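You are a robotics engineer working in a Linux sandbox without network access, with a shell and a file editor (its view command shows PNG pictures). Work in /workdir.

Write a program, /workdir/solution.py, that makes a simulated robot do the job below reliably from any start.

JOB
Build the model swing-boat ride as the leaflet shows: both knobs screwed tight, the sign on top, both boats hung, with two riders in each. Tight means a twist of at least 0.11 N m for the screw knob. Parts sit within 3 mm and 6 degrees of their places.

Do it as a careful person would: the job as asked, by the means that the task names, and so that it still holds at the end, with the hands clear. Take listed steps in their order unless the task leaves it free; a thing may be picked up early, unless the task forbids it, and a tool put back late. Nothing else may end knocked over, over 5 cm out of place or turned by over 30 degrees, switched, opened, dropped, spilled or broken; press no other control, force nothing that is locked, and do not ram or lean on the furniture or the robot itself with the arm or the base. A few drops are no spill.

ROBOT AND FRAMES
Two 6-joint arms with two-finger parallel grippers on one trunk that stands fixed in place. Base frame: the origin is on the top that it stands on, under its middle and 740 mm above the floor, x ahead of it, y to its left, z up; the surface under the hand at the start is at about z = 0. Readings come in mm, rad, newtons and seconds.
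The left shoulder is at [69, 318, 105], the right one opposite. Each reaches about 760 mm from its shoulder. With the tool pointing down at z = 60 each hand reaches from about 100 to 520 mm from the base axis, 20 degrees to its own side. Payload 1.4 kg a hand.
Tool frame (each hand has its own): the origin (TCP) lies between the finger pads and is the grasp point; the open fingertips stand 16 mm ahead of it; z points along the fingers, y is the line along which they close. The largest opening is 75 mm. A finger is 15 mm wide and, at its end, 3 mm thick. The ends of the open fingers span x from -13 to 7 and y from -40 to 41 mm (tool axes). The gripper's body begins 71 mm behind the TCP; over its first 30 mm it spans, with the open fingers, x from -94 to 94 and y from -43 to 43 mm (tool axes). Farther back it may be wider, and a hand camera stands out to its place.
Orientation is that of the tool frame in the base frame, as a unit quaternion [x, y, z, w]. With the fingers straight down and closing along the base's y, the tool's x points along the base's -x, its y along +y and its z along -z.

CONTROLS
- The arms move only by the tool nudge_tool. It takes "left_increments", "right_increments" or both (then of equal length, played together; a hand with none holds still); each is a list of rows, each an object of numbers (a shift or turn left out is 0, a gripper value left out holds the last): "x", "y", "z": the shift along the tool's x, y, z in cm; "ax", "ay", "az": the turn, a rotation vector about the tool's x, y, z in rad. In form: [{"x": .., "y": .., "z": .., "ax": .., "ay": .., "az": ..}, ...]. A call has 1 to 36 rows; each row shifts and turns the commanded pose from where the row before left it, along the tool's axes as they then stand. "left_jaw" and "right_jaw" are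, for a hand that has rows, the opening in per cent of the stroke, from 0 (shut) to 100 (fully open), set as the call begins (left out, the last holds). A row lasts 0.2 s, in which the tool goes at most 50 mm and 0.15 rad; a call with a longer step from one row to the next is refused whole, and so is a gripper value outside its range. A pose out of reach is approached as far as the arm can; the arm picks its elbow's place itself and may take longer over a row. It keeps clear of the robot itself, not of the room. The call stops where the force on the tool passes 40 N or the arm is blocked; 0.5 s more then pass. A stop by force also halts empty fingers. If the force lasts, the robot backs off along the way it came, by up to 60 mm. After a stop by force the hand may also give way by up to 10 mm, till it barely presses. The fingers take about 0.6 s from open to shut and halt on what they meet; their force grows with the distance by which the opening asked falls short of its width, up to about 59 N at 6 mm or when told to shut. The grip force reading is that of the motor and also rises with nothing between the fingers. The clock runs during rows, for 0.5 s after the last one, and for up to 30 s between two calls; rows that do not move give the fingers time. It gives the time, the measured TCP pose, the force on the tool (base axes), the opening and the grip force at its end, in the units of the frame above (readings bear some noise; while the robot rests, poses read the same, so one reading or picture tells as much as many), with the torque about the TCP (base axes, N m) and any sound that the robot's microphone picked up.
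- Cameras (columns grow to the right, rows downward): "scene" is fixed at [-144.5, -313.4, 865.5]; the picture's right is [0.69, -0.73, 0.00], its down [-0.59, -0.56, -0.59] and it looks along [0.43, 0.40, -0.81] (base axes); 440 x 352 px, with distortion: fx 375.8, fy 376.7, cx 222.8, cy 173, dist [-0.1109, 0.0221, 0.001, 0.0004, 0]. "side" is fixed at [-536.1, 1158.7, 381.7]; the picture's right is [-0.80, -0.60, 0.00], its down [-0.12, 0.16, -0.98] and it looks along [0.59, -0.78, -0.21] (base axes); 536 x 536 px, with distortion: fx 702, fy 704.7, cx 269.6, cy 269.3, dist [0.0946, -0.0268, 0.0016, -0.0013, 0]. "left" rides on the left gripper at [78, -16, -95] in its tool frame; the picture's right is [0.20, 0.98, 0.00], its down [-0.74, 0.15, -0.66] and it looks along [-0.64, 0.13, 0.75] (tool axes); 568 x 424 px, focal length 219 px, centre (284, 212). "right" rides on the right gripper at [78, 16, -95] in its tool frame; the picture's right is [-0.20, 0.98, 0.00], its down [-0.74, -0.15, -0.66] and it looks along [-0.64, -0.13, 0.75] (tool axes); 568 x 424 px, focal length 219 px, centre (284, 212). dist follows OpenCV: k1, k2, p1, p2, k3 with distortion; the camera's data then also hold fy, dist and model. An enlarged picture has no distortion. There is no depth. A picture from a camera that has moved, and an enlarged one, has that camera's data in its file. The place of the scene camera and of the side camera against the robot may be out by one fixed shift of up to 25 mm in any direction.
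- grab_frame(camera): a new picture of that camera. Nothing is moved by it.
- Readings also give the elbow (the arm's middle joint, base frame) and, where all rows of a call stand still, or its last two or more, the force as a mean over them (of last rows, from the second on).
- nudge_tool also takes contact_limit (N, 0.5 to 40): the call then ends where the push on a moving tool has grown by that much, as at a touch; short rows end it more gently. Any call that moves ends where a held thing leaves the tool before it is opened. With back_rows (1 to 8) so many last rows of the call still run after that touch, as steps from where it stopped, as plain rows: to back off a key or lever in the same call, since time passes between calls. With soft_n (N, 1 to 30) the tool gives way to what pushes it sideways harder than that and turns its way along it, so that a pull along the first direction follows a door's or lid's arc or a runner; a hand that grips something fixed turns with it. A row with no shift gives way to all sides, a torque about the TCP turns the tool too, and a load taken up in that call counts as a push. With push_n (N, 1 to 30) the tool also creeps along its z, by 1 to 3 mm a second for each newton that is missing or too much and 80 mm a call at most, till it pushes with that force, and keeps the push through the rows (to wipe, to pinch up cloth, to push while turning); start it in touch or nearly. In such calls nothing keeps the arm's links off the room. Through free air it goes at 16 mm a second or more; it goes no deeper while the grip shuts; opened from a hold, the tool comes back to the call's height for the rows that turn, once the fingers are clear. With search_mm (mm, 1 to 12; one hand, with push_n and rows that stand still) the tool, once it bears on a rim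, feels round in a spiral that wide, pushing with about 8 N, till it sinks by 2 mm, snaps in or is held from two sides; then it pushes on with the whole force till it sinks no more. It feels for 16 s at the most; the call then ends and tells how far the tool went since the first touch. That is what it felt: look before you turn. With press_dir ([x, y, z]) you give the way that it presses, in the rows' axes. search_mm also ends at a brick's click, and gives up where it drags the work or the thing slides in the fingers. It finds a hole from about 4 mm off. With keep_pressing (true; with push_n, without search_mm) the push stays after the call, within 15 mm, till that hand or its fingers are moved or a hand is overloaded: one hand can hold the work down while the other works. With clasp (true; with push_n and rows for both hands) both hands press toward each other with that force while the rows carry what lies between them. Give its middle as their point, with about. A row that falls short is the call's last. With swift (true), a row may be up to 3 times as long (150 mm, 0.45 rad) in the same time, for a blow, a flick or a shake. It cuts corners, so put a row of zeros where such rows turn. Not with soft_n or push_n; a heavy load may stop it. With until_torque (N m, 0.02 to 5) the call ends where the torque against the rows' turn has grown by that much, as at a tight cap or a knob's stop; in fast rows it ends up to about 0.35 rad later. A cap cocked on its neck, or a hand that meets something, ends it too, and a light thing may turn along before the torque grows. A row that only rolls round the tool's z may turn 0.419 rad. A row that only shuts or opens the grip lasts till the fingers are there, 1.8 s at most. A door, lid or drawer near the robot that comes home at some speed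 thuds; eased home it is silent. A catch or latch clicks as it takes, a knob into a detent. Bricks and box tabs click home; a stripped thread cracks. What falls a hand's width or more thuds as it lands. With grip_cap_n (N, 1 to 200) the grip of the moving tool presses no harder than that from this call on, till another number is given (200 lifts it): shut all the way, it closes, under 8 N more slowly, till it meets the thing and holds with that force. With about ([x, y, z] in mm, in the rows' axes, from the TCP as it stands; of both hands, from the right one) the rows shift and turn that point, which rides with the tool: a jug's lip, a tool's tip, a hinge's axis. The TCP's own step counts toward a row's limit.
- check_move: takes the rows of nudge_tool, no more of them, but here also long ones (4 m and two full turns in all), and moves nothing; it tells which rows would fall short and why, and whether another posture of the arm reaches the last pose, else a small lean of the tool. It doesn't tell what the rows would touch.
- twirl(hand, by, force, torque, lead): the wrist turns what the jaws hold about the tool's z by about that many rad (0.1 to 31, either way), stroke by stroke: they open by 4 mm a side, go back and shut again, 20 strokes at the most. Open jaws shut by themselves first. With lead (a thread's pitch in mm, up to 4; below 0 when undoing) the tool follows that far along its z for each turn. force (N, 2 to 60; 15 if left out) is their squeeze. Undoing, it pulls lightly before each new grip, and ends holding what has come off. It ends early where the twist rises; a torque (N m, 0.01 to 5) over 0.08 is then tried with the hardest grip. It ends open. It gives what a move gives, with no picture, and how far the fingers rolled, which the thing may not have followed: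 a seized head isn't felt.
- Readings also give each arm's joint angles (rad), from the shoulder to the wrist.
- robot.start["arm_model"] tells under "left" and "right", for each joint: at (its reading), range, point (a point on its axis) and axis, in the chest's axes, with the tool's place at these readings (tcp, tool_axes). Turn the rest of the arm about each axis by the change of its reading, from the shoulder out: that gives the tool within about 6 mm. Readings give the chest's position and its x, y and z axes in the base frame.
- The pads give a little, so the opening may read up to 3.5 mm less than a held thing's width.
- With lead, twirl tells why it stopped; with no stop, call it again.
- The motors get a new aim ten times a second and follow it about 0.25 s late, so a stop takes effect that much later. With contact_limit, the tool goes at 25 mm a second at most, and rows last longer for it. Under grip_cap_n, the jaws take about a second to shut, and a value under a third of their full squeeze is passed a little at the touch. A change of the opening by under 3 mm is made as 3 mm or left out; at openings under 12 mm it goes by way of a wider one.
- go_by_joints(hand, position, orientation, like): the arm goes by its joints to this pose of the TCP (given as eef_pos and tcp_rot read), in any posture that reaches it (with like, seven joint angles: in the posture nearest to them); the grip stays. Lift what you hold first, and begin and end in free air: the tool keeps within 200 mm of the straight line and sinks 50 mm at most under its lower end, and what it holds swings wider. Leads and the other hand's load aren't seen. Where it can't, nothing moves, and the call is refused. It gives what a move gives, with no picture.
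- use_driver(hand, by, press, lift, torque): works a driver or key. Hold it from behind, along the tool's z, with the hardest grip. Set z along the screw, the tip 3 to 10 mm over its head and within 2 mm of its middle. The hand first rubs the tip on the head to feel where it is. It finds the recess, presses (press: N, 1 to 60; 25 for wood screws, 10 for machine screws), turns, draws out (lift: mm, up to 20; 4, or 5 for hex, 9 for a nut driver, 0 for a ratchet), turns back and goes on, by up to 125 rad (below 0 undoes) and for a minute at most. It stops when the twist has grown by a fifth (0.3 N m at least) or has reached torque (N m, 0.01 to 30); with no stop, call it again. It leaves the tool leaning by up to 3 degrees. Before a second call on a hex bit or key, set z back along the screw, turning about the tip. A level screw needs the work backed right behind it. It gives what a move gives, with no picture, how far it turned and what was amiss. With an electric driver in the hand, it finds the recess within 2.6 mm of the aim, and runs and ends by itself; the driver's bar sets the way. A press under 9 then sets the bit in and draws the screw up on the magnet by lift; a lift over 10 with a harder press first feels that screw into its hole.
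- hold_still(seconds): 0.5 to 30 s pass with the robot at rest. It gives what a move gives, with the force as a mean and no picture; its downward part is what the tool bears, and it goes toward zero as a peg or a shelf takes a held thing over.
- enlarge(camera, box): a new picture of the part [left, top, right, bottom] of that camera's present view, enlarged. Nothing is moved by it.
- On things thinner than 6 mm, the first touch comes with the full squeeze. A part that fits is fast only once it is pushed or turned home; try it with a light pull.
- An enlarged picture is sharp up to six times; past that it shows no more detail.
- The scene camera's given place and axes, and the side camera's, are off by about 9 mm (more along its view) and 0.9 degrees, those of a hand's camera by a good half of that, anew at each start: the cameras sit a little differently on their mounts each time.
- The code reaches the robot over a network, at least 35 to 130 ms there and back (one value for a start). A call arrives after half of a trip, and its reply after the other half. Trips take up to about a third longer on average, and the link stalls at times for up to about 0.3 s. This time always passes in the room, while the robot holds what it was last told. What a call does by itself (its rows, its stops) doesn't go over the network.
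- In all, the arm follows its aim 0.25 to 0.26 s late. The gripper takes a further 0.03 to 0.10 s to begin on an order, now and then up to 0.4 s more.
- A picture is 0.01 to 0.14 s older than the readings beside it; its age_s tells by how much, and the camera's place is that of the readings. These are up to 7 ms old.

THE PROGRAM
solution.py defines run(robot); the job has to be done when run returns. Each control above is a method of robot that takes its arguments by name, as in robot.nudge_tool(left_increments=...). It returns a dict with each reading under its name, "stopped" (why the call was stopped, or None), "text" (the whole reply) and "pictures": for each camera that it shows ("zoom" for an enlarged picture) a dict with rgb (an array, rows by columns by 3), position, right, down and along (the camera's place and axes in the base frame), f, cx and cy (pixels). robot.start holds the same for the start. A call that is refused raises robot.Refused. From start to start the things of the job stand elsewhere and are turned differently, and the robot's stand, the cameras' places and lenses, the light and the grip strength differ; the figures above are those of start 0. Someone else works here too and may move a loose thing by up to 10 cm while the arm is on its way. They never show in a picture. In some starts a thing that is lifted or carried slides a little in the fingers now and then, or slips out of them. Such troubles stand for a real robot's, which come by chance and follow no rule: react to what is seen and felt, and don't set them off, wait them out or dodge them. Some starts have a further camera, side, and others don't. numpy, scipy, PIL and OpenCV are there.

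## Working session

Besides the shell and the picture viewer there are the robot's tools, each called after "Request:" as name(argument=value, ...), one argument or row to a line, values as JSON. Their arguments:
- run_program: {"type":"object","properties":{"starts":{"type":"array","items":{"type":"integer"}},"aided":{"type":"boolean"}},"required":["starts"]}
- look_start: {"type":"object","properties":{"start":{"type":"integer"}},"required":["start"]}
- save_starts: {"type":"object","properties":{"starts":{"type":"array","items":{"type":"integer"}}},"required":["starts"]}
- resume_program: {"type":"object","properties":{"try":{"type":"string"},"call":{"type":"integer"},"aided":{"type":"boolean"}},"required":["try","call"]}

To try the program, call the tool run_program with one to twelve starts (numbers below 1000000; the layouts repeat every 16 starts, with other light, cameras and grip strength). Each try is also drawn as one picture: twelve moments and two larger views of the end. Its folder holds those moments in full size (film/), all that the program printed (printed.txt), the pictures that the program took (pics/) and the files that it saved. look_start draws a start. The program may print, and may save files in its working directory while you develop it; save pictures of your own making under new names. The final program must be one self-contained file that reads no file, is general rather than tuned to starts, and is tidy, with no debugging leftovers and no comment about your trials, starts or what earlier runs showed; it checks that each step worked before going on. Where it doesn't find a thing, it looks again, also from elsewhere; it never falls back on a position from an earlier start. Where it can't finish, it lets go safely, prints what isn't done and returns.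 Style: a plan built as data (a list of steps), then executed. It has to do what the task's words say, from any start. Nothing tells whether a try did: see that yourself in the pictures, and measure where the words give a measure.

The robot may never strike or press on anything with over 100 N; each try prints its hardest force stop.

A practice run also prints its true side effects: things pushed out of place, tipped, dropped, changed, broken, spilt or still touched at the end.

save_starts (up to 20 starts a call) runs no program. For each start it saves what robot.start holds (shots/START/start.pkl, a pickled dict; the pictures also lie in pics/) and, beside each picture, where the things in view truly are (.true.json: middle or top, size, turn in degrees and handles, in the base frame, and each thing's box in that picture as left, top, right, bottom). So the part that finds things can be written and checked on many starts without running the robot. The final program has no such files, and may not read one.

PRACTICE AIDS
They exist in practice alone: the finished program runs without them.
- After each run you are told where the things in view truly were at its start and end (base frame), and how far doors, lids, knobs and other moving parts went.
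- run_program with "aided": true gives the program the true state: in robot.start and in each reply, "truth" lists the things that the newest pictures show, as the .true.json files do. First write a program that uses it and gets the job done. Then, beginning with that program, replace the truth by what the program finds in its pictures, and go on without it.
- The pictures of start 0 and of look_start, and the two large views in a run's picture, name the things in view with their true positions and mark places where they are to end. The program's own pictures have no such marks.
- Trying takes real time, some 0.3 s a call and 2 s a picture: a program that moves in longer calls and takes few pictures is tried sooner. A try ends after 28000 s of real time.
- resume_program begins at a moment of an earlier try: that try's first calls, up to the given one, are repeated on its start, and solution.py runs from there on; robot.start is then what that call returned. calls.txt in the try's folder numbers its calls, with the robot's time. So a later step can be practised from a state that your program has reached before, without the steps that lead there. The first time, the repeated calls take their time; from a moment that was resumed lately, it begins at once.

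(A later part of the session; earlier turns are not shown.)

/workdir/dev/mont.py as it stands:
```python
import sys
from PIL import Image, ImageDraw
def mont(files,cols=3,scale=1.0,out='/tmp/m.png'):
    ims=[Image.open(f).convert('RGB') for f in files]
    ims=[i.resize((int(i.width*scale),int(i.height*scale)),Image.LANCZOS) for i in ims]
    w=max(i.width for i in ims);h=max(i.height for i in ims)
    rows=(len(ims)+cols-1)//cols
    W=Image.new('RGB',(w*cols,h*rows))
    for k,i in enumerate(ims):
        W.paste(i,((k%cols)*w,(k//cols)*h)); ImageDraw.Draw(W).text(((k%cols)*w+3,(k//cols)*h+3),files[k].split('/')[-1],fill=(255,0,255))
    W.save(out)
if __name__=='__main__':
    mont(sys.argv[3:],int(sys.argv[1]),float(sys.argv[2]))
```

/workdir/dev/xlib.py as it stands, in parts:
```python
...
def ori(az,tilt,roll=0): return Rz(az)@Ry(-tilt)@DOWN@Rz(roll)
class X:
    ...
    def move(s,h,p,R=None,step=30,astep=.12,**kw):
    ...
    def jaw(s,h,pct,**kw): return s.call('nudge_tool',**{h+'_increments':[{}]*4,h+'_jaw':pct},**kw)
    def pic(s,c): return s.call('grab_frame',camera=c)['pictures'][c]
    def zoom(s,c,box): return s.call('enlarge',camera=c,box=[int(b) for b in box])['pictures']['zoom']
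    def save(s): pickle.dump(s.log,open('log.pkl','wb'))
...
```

Request:
run_program(
  starts=[1],
  aided=true,
)

```text
start 1: the program ran to its end; ended at 54 s after 75 calls; force stops 0; side effects: none; picture: runs/004_start1/film.png
truly, at the start (base frame, mm): ride base middle [274.0, 270.0, 11.0], turned -81.0 degrees; a-frame middle [329.0, 589.0, 91.0], turned -87.0 degrees; a-frame middle [334.0, 490.0, 91.0], turned -87.0 degrees; cross beam middle [146.0, 550.0, 34.0], turned -87.0 degrees; swing boat middle [350.0, 55.0, 88.0], turned -90.0 degrees; swing boat middle [350.0, -45.0, 88.0], turned -90.0 degrees; rider doll middle [180.0, 70.0, 39.0], turned -90.0 degrees; rider doll middle [180.0, 15.0, 39.0], turned -90.0 degrees; rider doll middle [180.0, -40.0, 39.0], turned -90.0 degrees; rider doll middle [180.0, -95.0, 39.0], turned -90.0 degrees; ride sign middle [245.0, -15.0, 33.0], turned -90.0 degrees; screw knob middle [214.0, 584.0, 34.0], turned -87.0 degrees; screw knob middle [219.0, 484.0, 34.0], turned -87.0 degrees; swing-boat ride leaflet middle [545.0, 254.0, 133.0], turned -91.0 degrees; frame board middle [256.0, 556.0, 14.0], turned -87.0 degrees; boat board middle [280.0, -15.0, 10.0], turned -90.0 degrees
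truly, at the end (base frame, mm): ride base middle [274.0, 270.0, 11.0], turned -81.0 degrees; a-frame middle [329.0, 589.0, 91.0], turned -87.0 degrees; a-frame middle [334.0, 490.0, 91.0], turned -87.0 degrees; cross beam middle [146.0, 550.0, 34.0], turned -87.0 degrees; swing boat middle [350.0, 55.0, 88.0], turned -90.0 degrees; swing boat middle [350.0, -45.0, 88.0], turned -90.0 degrees; rider doll middle [180.0, 70.0, 39.0], turned -90.0 degrees; rider doll middle [180.0, 15.0, 39.0], turned -90.0 degrees; rider doll middle [180.0, -40.0, 39.0], turned -90.0 degrees; rider doll middle [180.0, -95.0, 39.0], turned -90.0 degrees; ride sign middle [245.0, -15.0, 33.0], turned -90.0 degrees; screw knob middle [214.0, 584.0, 34.0], turned -87.0 degrees; screw knob middle [219.0, 484.0, 34.0], turned -87.0 degrees; swing-boat ride leaflet middle [545.0, 254.0, 133.0], turned -91.0 degrees; boat board middle [280.0, -15.0, 10.0], turned -90.0 degrees; frame board middle [256.0, 556.0, 14.0], turned -87.0 degrees
4] [0.34 0.69 0.  ] F [0.8, 1.1, 4.0] t 3.4
left err [-1.9 -1.6 -4.5] [-0.13  1.36  0.09] F [6.3, 0.0, 4.6] t 5.0
left err [-0.6  0.3 -4.5] [ 0.47 -0.02  0.01] F [1.9, -1.8, -0.1] t 6.3
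left err [-3.8  1.   0.3] [-0.28  0.33  0.38] F [-3.0, -0.6, -5.5] t 7.6
left err [5.6 2.6 4.1] [-0.   -1.54  0.76] F [-4.2, 2.0, -6.2] t 9.2
left err [-4.6 -3.7  0.2] [-0.81  0.24 -0.43] F [-5.0, 2.5, -2.9] t 11.2
left err [ 5.2 -3.5  0.8] [ 0.21  0.14 -0.67] F [-0.9, -0.9, -0.9] t 12.5
left err [-1.   3.2  0.5] [0.65 0.49 0.81] F [4.6, -0.6, 1.6] t 14.3
left err [-4.6  1.7  0.9] [ 0.34 -0.11 -1.49] F [-2.4, 0.1, -1.5] t 17.7
left err [ 4.1  0.6 -0.9] [0.14 0.21 0.  ] F [8.5, -1.4, 4.5] t 20.3
left err [1.3 0.4 0.5] [-0.   -0.32  0.16] F [7.2, -0.5, 4.8] t 22.1
left err [-3.9  0.6  0.2] [-0.34 -0.34  1.03] F [-0.6, 0.6, 0.1] t 25.7
left err [ 0.6 -1.8 -0.5] [-0.34  1.11 -0.85] F [2.9, -0.1, 2.5] t 27.8
left err [-1.   0.8 -0.3] [ 0.5  -0.96  0.68] F [1.1, -1.7, 0.4] t 31.1
left err [-0.6 -0.9  0.7] [-1.03 -0.34 -0.8 ] F [-5.1, 0.1, -3.8] t 33.3
left err [-0.1  0.1  0.6] [-0.   -0.11  0.12] F [-7.9, 0.7, -6.1] t 34.2
left err [-0.9 -0.6 -0.5] [0.12 0.46 0.23] F [-5.3, 0.6, -3.5] t 35.2
left err [1.2 0.  0.6] [-0.   -0.23  0.  ] F [-5.4, 0.7, -2.9] t 36.2
left err [1.8 0.2 0.2] [ 0.    0.11 -0.  ] F [-1.1, 0.1, -0.4] t 37.2
left err [ 1.9 -0.1  0.2] [0. 0. 0.] F [2.7, 0.1, 2.0] t 38.1
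left err [ 1.3  0.  -0.5] [ 0.    0.23 -0.  ] F [3.2, -0.7, 1.8] t 39.1
left err [-0.2  0.2 -0.4] [0.   0.12 0.11] F [5.6, -0.2, 3.0] t 40.1
left err [-1.  -1.3 -0.4] [ 0.    0.11 -0.  ] F [5.2, -0.4, 3.0] t 41.0
left err [-0.2 -1.1 -0.1] [0.   0.   0.11] F [4.0, -1.5, 3.0] t 42.0
left err [-0.5 -0.1  0. ] [0.11 0.   0.11] F [5.1, -1.8, 2.3] t 42.9
left err [0. 1. 0.] [-0.   -0.   -0.11] F [3.5, -0.2, 1.8] t 43.9
left err [-0.1  1.3 -0.2] [-0.    0.11 -0.12] F [3.8, 0.8, 1.1] t 44.9
left err [-0.4  0.8 -0.1] [-0.   -0.   -0.11] F [0.8, 1.5, -0.9] t 45.8
left err [-0.2 -0.3  0.2] [0. 0. 0.] F [1.7, 0.6, 0.3] t 46.8
left err [-0.4 -0.5 -1.8] [0. 0. 0.] F [1.6, 0.6, -0.5] t 47.7
left err [-1.3  0.3 -1.6] [ 0.    0.46 -0.  ] F [-0.8, 1.8, -2.9] t 48.7
left err [ 0.6 -0.3  1.3] [-0.   -0.23  0.  ] F [-2.5, 0.8, -3.2] t 49.6
left err [0.4 0.1 1.8] [-0.   -0.11  0.  ] F [-0.9, 0.3, -1.5] t 50.5
left err [ 0.1 -0.1  2.3] [-0.   -0.11  0.  ] F [3.9, 0.3, 3.0] t 51.5
left err [0.2 0.  0.9] [-0.   -0.11  0.  ] F [6.5, 0.9, 3.9] t 52.4
left err [-0.6  0.1 -0.6] [ 0.    0.34 -0.  ] F [3.8, 0.5, 2.7] t 53.4
```

```bash
cd /workdir/runs; ls; ls 004*; cat 004*/printed.txt | cut -c1-200
```

```text
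002_start6
003_start14
004_start1
calls.txt
film
film.png
log.pkl
pics
printed.txt
solution.py
<class 'list'> [{'name': 'ride base', 'centre': [274.0, 270.0, 11.0], 'size': [250.0, 130.0, 22.0], 'yaw': -81.0, 'tilt': 0, 'foot_top_z': [0.0, 22.0]}, {'name': 'a-frame', 'centre': [329.0, 589.0, 91
left err [-0.7 -0.6  0.1] [-0.43  0.82 -0.38] F [5.4, 0.7, 4.1] t 1.2
left err [5.3 0.6 3.4] [-0.11 -2.18  0.23] F [0.9, 1.0, 0.6] t 2.3
left err [-3.9  0.3  1.4] [0.34 0.69 0.  ] F [0.8, 1.1, 4.0] t 3.4
left err [-1.9 -1.6 -4.5] [-0.13  1.36  0.09] F [6.3, 0.0, 4.6] t 5.0
left err [-0.6  0.3 -4.5] [ 0.47 -0.02  0.01] F [1.9, -1.8, -0.1] t 6.3
left err [-3.8  1.   0.3] [-0.28  0.33  0.38] F [-3.0, -0.6, -5.5] t 7.6
left err [5.6 2.6 4.1] [-0.   -1.54  0.76] F [-4.2, 2.0, -6.2] t 9.2
left err [-4.6 -3.7  0.2] [-0.81  0.24 -0.43] F [-5.0, 2.5, -2.9] t 11.2
left err [ 5.2 -3.5  0.8] [ 0.21  0.14 -0.67] F [-0.9, -0.9, -0.9] t 12.5
left err [-1.   3.2  0.5] [0.65 0.49 0.81] F [4.6, -0.6, 1.6] t 14.3
left err [-4.6  1.7  0.9] [ 0.34 -0.11 -1.49] F [-2.4, 0.1, -1.5] t 17.7
left err [ 4.1  0.6 -0.9] [0.14 0.21 0.  ] F [8.5, -1.4, 4.5] t 20.3
left err [1.3 0.4 0.5] [-0.   -0.32  0.16] F [7.2, -0.5, 4.8] t 22.1
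left err [-3.9  0.6  0.2] [-0.34 -0.34  1.03] F [-0.6, 0.6, 0.1] t 25.7
left err [ 0.6 -1.8 -0.5] [-0.34  1.11 -0.85] F [2.9, -0.1, 2.5] t 27.8
left err [-1.   0.8 -0.3] [ 0.5  -0.96  0.68] F [1.1, -1.7, 0.4] t 31.1
left err [-0.6 -0.9  0.7] [-1.03 -0.34 -0.8 ] F [-5.1, 0.1, -3.8] t 33.3
left err [-0.1  0.1  0.6] [-0.   -0.11  0.12] F [-7.9, 0.7, -6.1] t 34.2
left err [-0.9 -0.6 -0.5] [0.12 0.46 0.23] F [-5.3, 0.6, -3.5] t 35.2
left err [1.2 0.  0.6] [-0.   -0.23  0.  ] F [-5.4, 0.7, -2.9] t 36.2
left err [1.8 0.2 0.2] [ 0.    0.11 -0.  ] F [-1.1, 0.1, -0.4] t 37.2
left err [ 1.9 -0.1  0.2] [0. 0. 0.] F [2.7, 0.1, 2.0] t 38.1
left err [ 1.3  0.  -0.5] [ 0.    0.23 -0.  ] F [3.2, -0.7, 1.8] t 39.1
left err [-0.2  0.2 -0.4] [0.   0.12 0.11] F [5.6, -0.2, 3.0] t 40.1
left err [-1.  -1.3 -0.4] [ 0.    0.11 -0.  ] F [5.2, -0.4, 3.0] t 41.0
left err [-0.2 -1.1 -0.1] [0.   0.   0.11] F [4.0, -1.5, 3.0] t 42.0
left err [-0.5 -0.1  0. ] [0.11 0.   0.11] F [5.1, -1.8, 2.3] t 42.9
left err [0. 1. 0.] [-0.   -0.   -0.11] F [3.5, -0.2, 1.8] t 43.9
left err [-0.1  1.3 -0.2] [-0.    0.11 -0.12] F [3.8, 0.8, 1.1] t 44.9
left err [-0.4  0.8 -0.1] [-0.   -0.   -0.11] F [0.8, 1.5, -0.9] t 45.8
left err [-0.2 -0.3  0.2] [0. 0. 0.] F [1.7, 0.6, 0.3] t 46.8
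left err [-0.4 -0.5 -1.8] [0. 0. 0.] F [1.6, 0.6, -0.5] t 47.7
left err [-1.3  0.3 -1.6] [ 0.    0.46 -0.  ] F [-0.8, 1.8, -2.9] t 48.7
left err [ 0.6 -0.3  1.3] [-0.   -0.23  0.  ] F [-2.5, 0.8, -3.2] t 49.6
left err [0.4 0.1 1.8] [-0.   -0.11  0.  ] F [-0.9, 0.3, -1.5] t 50.5
left err [ 0.1 -0.1  2.3] [-0.   -0.11  0.  ] F [3.9, 0.3, 3.0] t 51.5
left err [0.2 0.  0.9] [-0.   -0.11  0.  ] F [6.5, 0.9, 3.9] t 52.4
left err [-0.6  0.1 -0.6] [ 0.    0.34 -0.  ] F [3.8, 0.5, 2.7] t 53.4
```

```bash
cd /workdir/dev; ls ../runs/004_start1/pics | head -12; python3 mont.py 3 1 ../runs/004_start1/pics/00{1,2,4,5,7,9}_left.png
```

```text
000_left.json
000_left.png
000_right.json
000_right.png
000_scene.json
000_scene.png
000_side.json
000_side.png
003_left.json
003_left.png
005_left.json
005_left.pngTraceback (most recent call last):
  File "/workdir/dev/mont.py", line 13, in <module>
    mont(sys.argv[3:],int(sys.argv[1]),float(sys.argv[2]))
    ~~~~^^^^^^^^^^^^^^^^^^^^^^^^^^^^^^^^^^^^^^^^^^^^^^^^^^
  File "/workdir/dev/mont.py", line 4, in mont
    ims=[Image.open(f).convert('RGB') for f in files]
         ~~~~~~~~~~^^^
    fp = builtins.open(filename, "rb")
FileNotFoundError: [Errno 2] No such file or directory: '../runs/004_start1/pics/001_left.png'
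```

View /tmp/m.png

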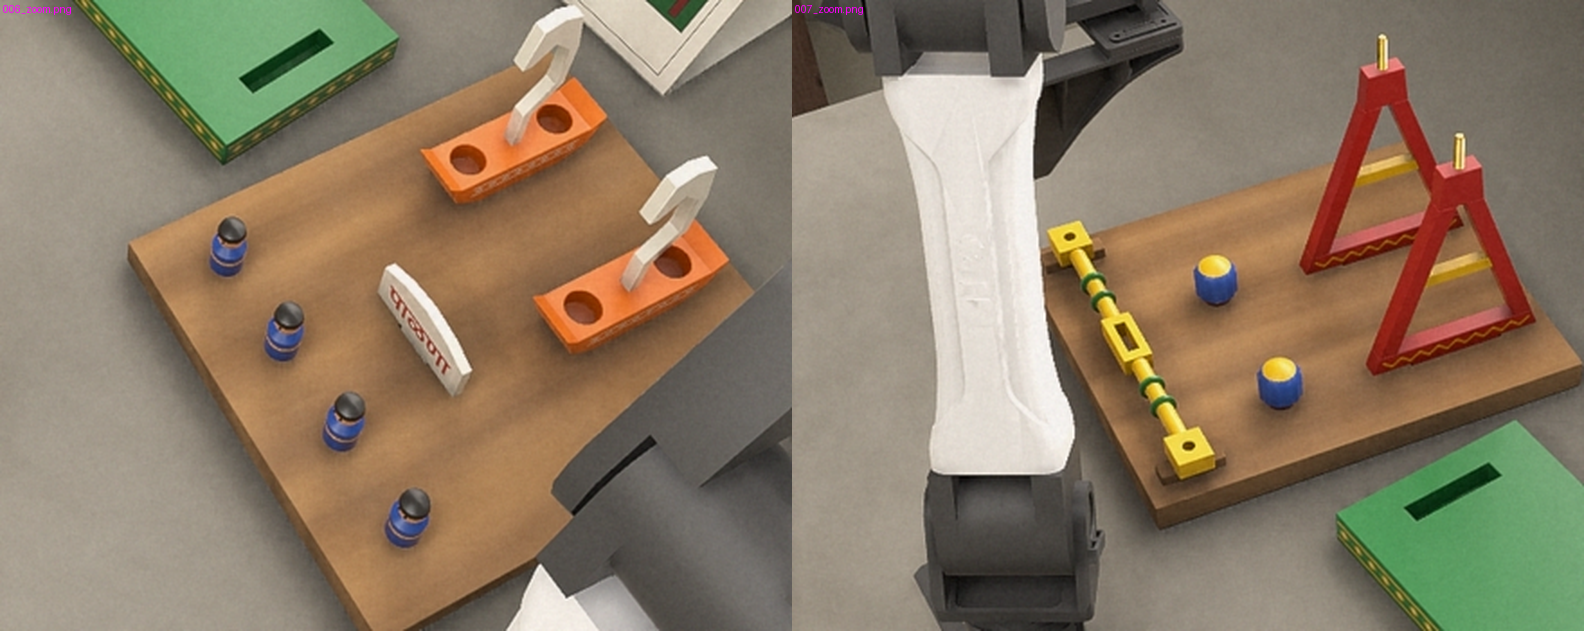

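```bash
cd /workdir/dev; rm /tmp/m.png; python3 mont.py 3 1 ../runs/004_start1/pics/0{03,05,09,11,15,19}_left.png
```

```text
Traceback (most recent call last):
  File "/workdir/dev/mont.py", line 13, in <module>
    mont(sys.argv[3:],int(sys.argv[1]),float(sys.argv[2]))
    ~~~~^^^^^^^^^^^^^^^^^^^^^^^^^^^^^^^^^^^^^^^^^^^^^^^^^^
  File "/workdir/dev/mont.py", line 4, in mont
    ims=[Image.open(f).convert('RGB') for f in files]
         ~~~~~~~~~~^^^
FileNotFoundError: [Errno 2] No such file or directory: '../runs/004_start1/pics/009_left.png'
```

View /tmp/m.png

```text
The path /tmp/m.png does not exist. Please provide a valid path.
```

```bash
cd /workdir/dev; ls ../runs/004_start1/pics/*png | xargs -n1 basename | tr '\n' ' '; cat > lp.py <<'EOF'
import sys,pickle,glob
import numpy as np
from PIL import Image, ImageDraw
def load(run):
    return pickle.load(open(glob.glob(f'/workdir/runs/{run}*/log.pkl')[0],'rb'))
def pics(run):
    out=[]
    for i,(n,kw,r) in enumerate(load(run)):
        if n in('grab_frame','enlarge'):
            for c,p in r['pictures'].items(): out.append((kw['camera'],p,r))
    return out
def grid(ims,cols,scale=1,labels=None,out='/tmp/m.png'):
    ims=[Image.fromarray(np.ascontiguousarray(i)) for i in ims]
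    ims=[i.resize((int(i.width*scale),int(i.height*scale)),Image.LANCZOS) for i in ims]
    w=max(i.width for i in ims);h=max(i.height for i in ims)
    W=Image.new('RGB',(w*cols,h*((len(ims)+cols-1)//cols)))
    for k,i in enumerate(ims):
        W.paste(i,((k%cols)*w,(k//cols)*h))
        if labels is not None: ImageDraw.Draw(W).text(((k%cols)*w+3,(k//cols)*h+3),str(labels[k]),fill=(255,0,255))
    W.save(out)
if __name__=='__main__':
    P=pics(sys.argv[1]); idx=[int(a) for a in sys.argv[4:]]
    print(len(P))
    grid([P[i][1]['rgb'] for i in idx],int(sys.argv[2]),float(sys.argv[3]),idx)
EOF
python3 lp.py 004 3 1 0 1 3 4 6 8
```

```text
000_left.png 000_right.png 000_scene.png 000_side.png 003_left.png 005_left.png 007_left.png 010_left.png 012_left.png 014_left.png 017_left.png 019_left.png 021_left.png 024_left.png 026_left.png 028_left.png 031_left.png 033_left.png 036_left.png 038_left.png 040_left.png 042_left.png 045_left.png 047_left.png 049_left.png 051_left.png 053_left.png 055_left.png 058_left.png 060_left.png 062_left.png 064_left.png 066_left.png 068_left.png 071_left.png 073_left.png 075_left.png 077_left.png 079_left.png 081_left.png 084_left.png 37
```

View /tmp/m.png

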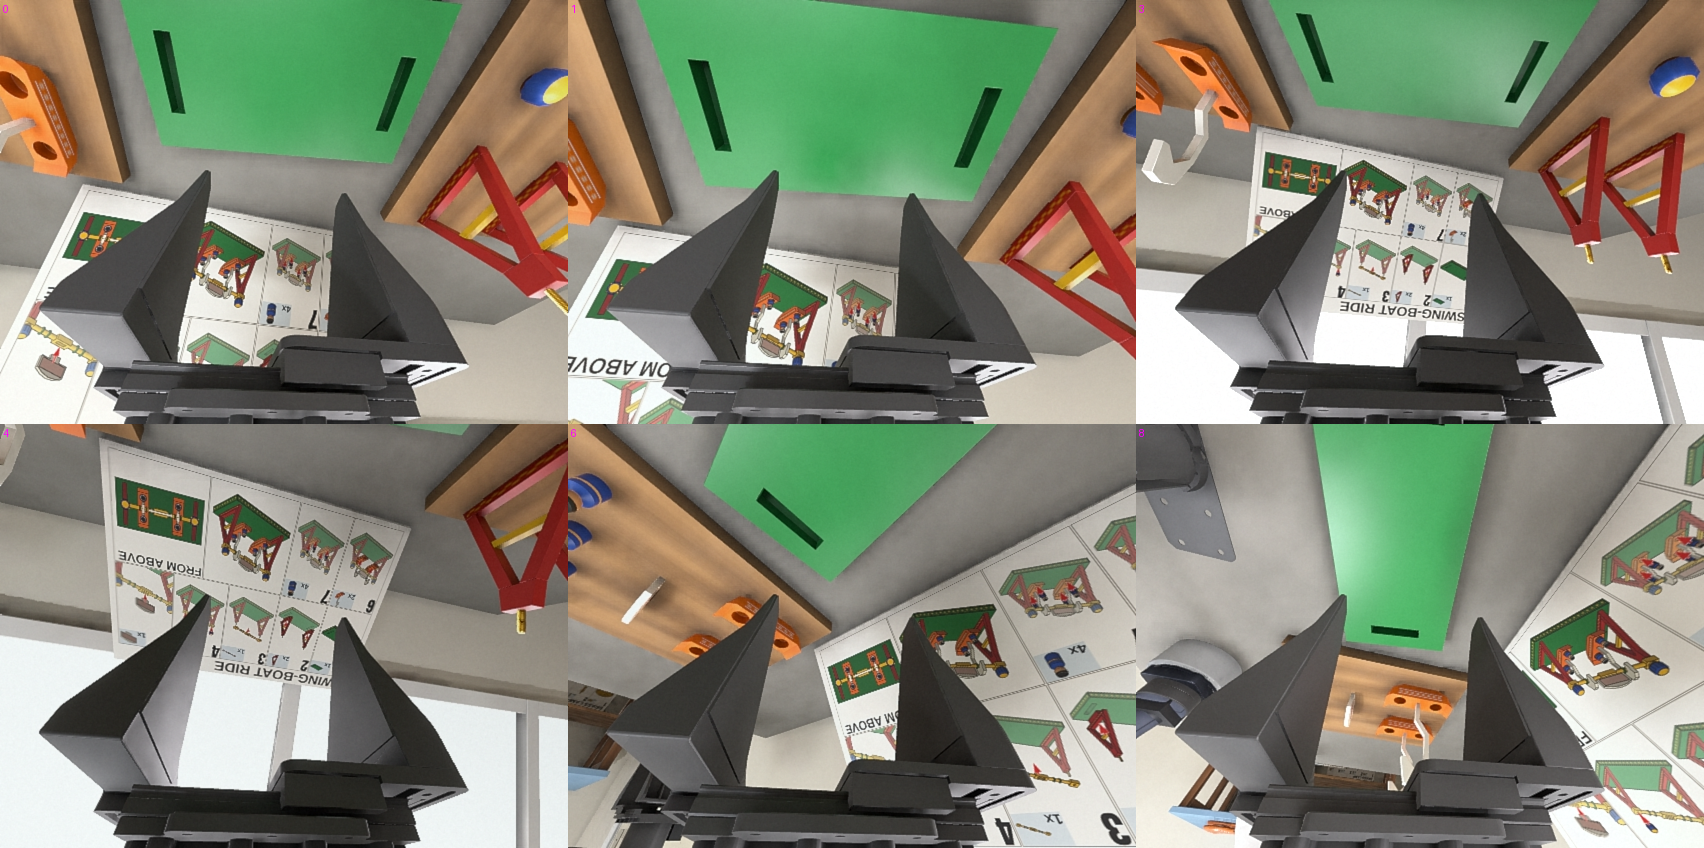

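```bash
cd /workdir/dev; cat >> xlib.py <<'EOF'
    def proj(s,p,P):
        d=np.array(P,float)-p['position']; z=d@p['along']
        return np.array([p['cx']+p['f']*(d@p['right'])/z,p['cy']+p['f']*(d@p['down'])/z]),z
    def zoomat(s,c,P,size,p=None):
        p=p or s.pic(c); (u,v),z=s.proj(p,P); H,W=p['rgb'].shape[:2]
        w=max(size*p['f']/z,W/6)/2; hh=w*H/W
        u=np.clip(u,w,W-w);v=np.clip(v,hh,H-hh)
        return s.zoom(c,[u-w,v-hh,u+w,v+hh])
EOF
cat > e2.py <<'EOF'
def run(robot):
    x=X(robot)
    h='right'
    x.move(h,np.array([350,-260,110.]),ori(50,20))
    x.move(h,np.array([330,-200,60.]),ori(85,40))
    p=x.pic(h); x.zoomat(h,(350,-45,88),230,p); x.zoomat(h,(350,-45,130),110,p);x.zoomat(h,(350,-45,35),130,p)
    x.move(h,np.array([330,-200,130.]),ori(85,40))
    p=x.pic(h); x.zoomat(h,(350,-45,88),230,p); x.zoomat(h,(350,-45,130),110,p)
    x.move(h,np.array([200,-200,60.]),ori(85,35))
    p=x.pic(h); x.zoomat(h,(180,-95,39),90,p); x.zoomat(h,(245,-15,39),110,p)
    x.move(h,np.array([200,-200,140.]),ori(60,35))
    x.move(h,np.array([230,-60,130.]),ori(10,5))
    p=x.pic(h); x.zoomat(h,(245,-15,39),110,p); x.zoomat(h,(350,-45,88),230,p);
    h='left'
    x.move(h,np.array([330,300,130.]),ori(30,10))
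    x.move(h,np.array([320,330,70.]),ori(90,35))
    p=x.pic(h); x.zoomat(h,(334,490,91),280,p); x.zoomat(h,(334,490,150),110,p); x.zoomat(h,(334,490,40),150,p); x.zoomat(h,(219,484,34),70,p)
    x.move(h,np.array([280,330,140.]),ori(60,20))
    x.move(h,np.array([200,420,130.]),ori(60,5))
    x.move(h,np.array([170,520,100.]),ori(85,0))
    p=x.pic(h); x.zoomat(h,(146,550,34),150,p); x.zoomat(h,(150,460,34),90,p); x.zoomat(h,(146,550,34),70,p)
    x.move(h,np.array([205,550,130.]),ori(10,0))
    p=x.pic(h); x.zoomat(h,(146,550,34),280,p); x.zoomat(h,(146,550,34),120,p);x.zoomat(h,(150,470,34),120,p)
    x.move(h,np.array([200,420,130.]),ori(30,5))
    x.move(h,np.array([300,250,130.]),ori(0,0))
    x.move('right',np.array([200,-100,200.]),ori(50,35))
    x.move('right',np.array([290,0,230.]),ori(90,50))
    p=x.pic('right'); x.zoomat('right',(300,250,200),350,p)
    x.jaw('left',0);x.zoomat('right',(300,250,200),350,p); x.zoomat('right',(300,250,160),160,p); x.pic('left')
    x.move(h,np.array([300,250,130.]),ori(0,0,90))
    x.zoomat('right',(300,250,200),350,p); x.zoomat('right',(300,250,160),160,p)
    x.jaw('left',100);x.zoomat('right',(300,250,200),350,p)
    x.save()
EOF
cat xlib.py e2.py > ../solution.py
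```

```text
(no output)
```

Request:
run_program(
  starts=[1],
)

```text
start 1: the program ran to its end; ended at 42 s after 53 calls; force stops 0; side effects: none; picture: runs/005_start1/film.png
truly, at the start (base frame, mm): ride base middle [274.0, 270.0, 11.0], turned -81.0 degrees; a-frame middle [329.0, 589.0, 91.0], turned -87.0 degrees; a-frame middle [334.0, 490.0, 91.0], turned -87.0 degrees; cross beam middle [146.0, 550.0, 34.0], turned -87.0 degrees; swing boat middle [350.0, 55.0, 88.0], turned -90.0 degrees; swing boat middle [350.0, -45.0, 88.0], turned -90.0 degrees; rider doll middle [180.0, 70.0, 39.0], turned -90.0 degrees; rider doll middle [180.0, 15.0, 39.0], turned -90.0 degrees; rider doll middle [180.0, -40.0, 39.0], turned -90.0 degrees; rider doll middle [180.0, -95.0, 39.0], turned -90.0 degrees; ride sign middle [245.0, -15.0, 33.0], turned -90.0 degrees; screw knob middle [214.0, 584.0, 34.0], turned -87.0 degrees; screw knob middle [219.0, 484.0, 34.0], turned -87.0 degrees; swing-boat ride leaflet middle [545.0, 254.0, 133.0], turned -91.0 degrees; frame board middle [256.0, 556.0, 14.0], turned -87.0 degrees; boat board middle [280.0, -15.0, 10.0], turned -90.0 degrees
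truly, at the end (base frame, mm): ride base middle [325.0, 269.0, 11.0], turned -82.0 degrees; a-frame middle [329.0, 589.0, 91.0], turned -87.0 degrees; a-frame middle [334.0, 490.0, 91.0], turned -87.0 degrees; cross beam middle [146.0, 550.0, 34.0], turned -87.0 degrees; swing boat middle [350.0, 55.0, 88.0], turned -90.0 degrees; swing boat middle [350.0, -45.0, 88.0], turned -90.0 degrees; rider doll middle [180.0, 15.0, 39.0], turned -90.0 degrees; rider doll middle [180.0, -40.0, 39.0], turned -90.0 degrees; rider doll middle [180.0, -95.0, 39.0], turned -90.0 degrees; ride sign middle [245.0, -15.0, 33.0], turned -90.0 degrees; screw knob middle [214.0, 584.0, 34.0], turned -87.0 degrees; screw knob middle [219.0, 484.0, 34.0], turned -87.0 degrees; boat board middle [280.0, -15.0, 10.0], turned -90.0 degrees; swing-boat ride leaflet middle [545.0, 254.0, 133.0], turned -91.0 degrees; frame board middle [256.0, 556.0, 14.0], turned -87.0 degrees
truly, parts that move: brown carton front bottom flap turns from 90 (shut) to 0 (open) degrees: 0 at the start, 0 to 0 on the way, 0 at the end
right err [-0.1 -2.9 -1.6] [-0.61  0.73 -0.95] F [5.0, 0.0, 2.7] t 2.2
right err [0.4 0.8 4.5] [ 0.19 -0.82  0.13] F [-3.6, 1.7, 0.5] t 4.2
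right err [-1.1  1.7 -7.6] [0.08 0.64 0.4 ] F [0.0, -0.1, -3.2] t 6.0
right err [ 0.7 -2.3  4.9] [ 0.68 -0.21  0.44] F [2.7, 0.5, 3.6] t 8.2
right err [-0.3  3.9 -3.9] [ 0.12 -0.42  0.68] F [2.2, -2.0, -2.9] t 10.0
right err [ 2.3 -3.3  2.1] [ 0.04  0.06 -0.58] F [-3.4, -6.3, -3.6] t 12.4
left err [ 1.2 -0.9 -0.8] [-0.46  0.87 -0.84] F [8.4, -0.3, 4.1] t 14.4
left err [ 3.1 -0.4  5. ] [ 0.08 -1.98  0.9 ] F [-1.1, 1.4, 1.2] t 17.1
left err [-3.9  1.3 -7. ] [0.87 2.01 0.08] F [0.3, -0.8, -4.8] t 19.7
left err [-0.5 -0.2  0.1] [ 0.12 -0.63  0.19] F [-2.5, -4.7, -4.6] t 21.2
left err [-0.2 -4.3  1.6] [-0.7   0.6  -0.84] F [-2.7, -7.5, -3.1] t 22.6
left err [-0.4  5.1  0.4] [ 0.54 -0.87  1.14] F [-1.9, -1.3, -1.1] t 25.9
left err [1.4 1.9 1.6] [-0.59  0.46 -0.91] F [3.5, 4.8, 3.8] t 28.0
left err [-0.3 -1.7 -1.3] [-0.46 -0.92  0.23] F [-7.7, 2.5, -3.5] t 30.1
right err [ 1.5 -1.7 -0.2] [-1.    0.29 -1.08] F [1.6, 1.6, 3.2] t 32.3
right err [-5.1  3.9  2.5] [ 0.56 -0.32  0.3 ] F [-1.6, 2.8, 1.1] t 34.3
left err [ 3.1 -0.7 -0.1] [0.08 0.41 0.81] F [2.4, -0.1, 0.8] t 40.2
```

```bash
cd /workdir/dev; python3 lp.py 005 3 1 1 2 3 5 6 8 9 11 12
```

```text
34
```

View /tmp/m.png

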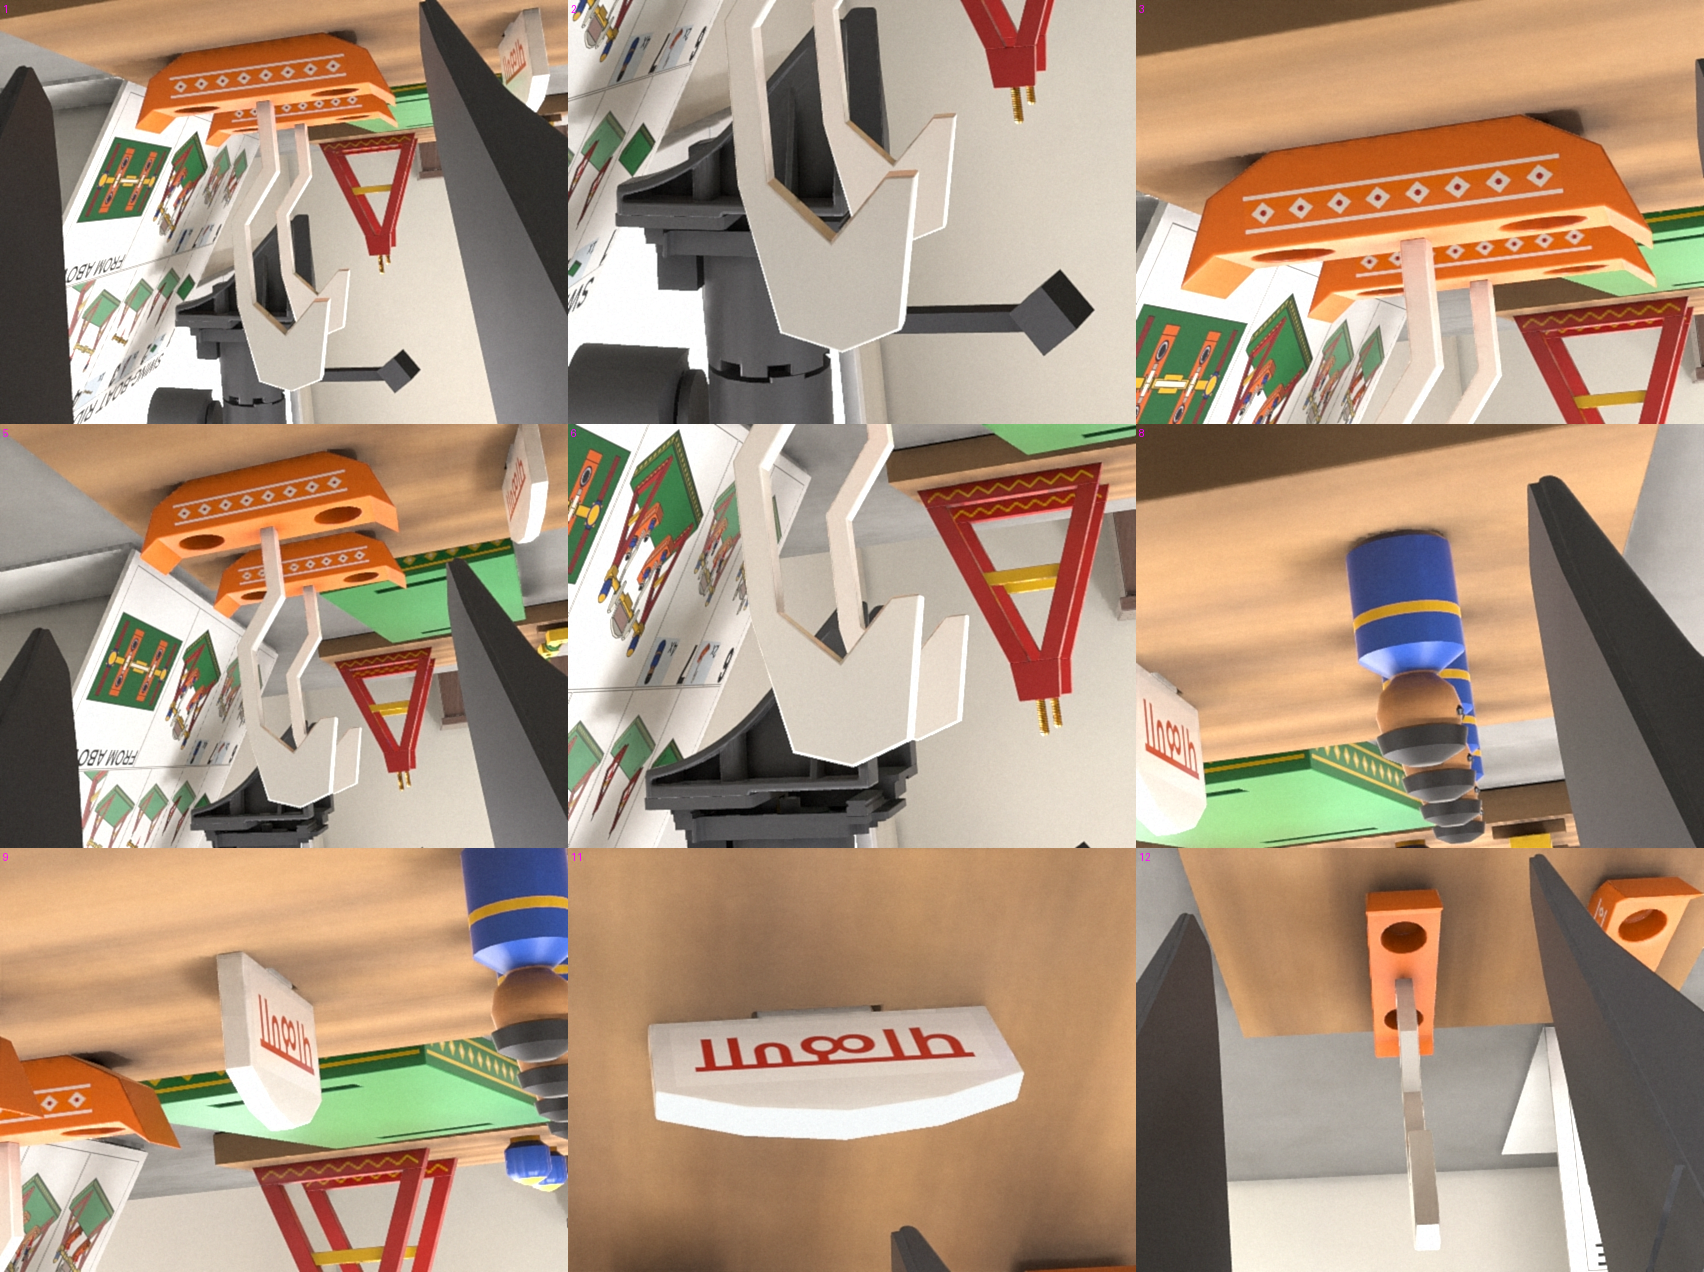

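```bash
cd /workdir/dev; python3 lp.py 005 3 1 14 15 17 19 20 21 23 24 25; cp /tmp/m.png /tmp/m1.png;  python3 lp.py 005 3 1 27 28 29 31 32 33
```

```text
34
34
```

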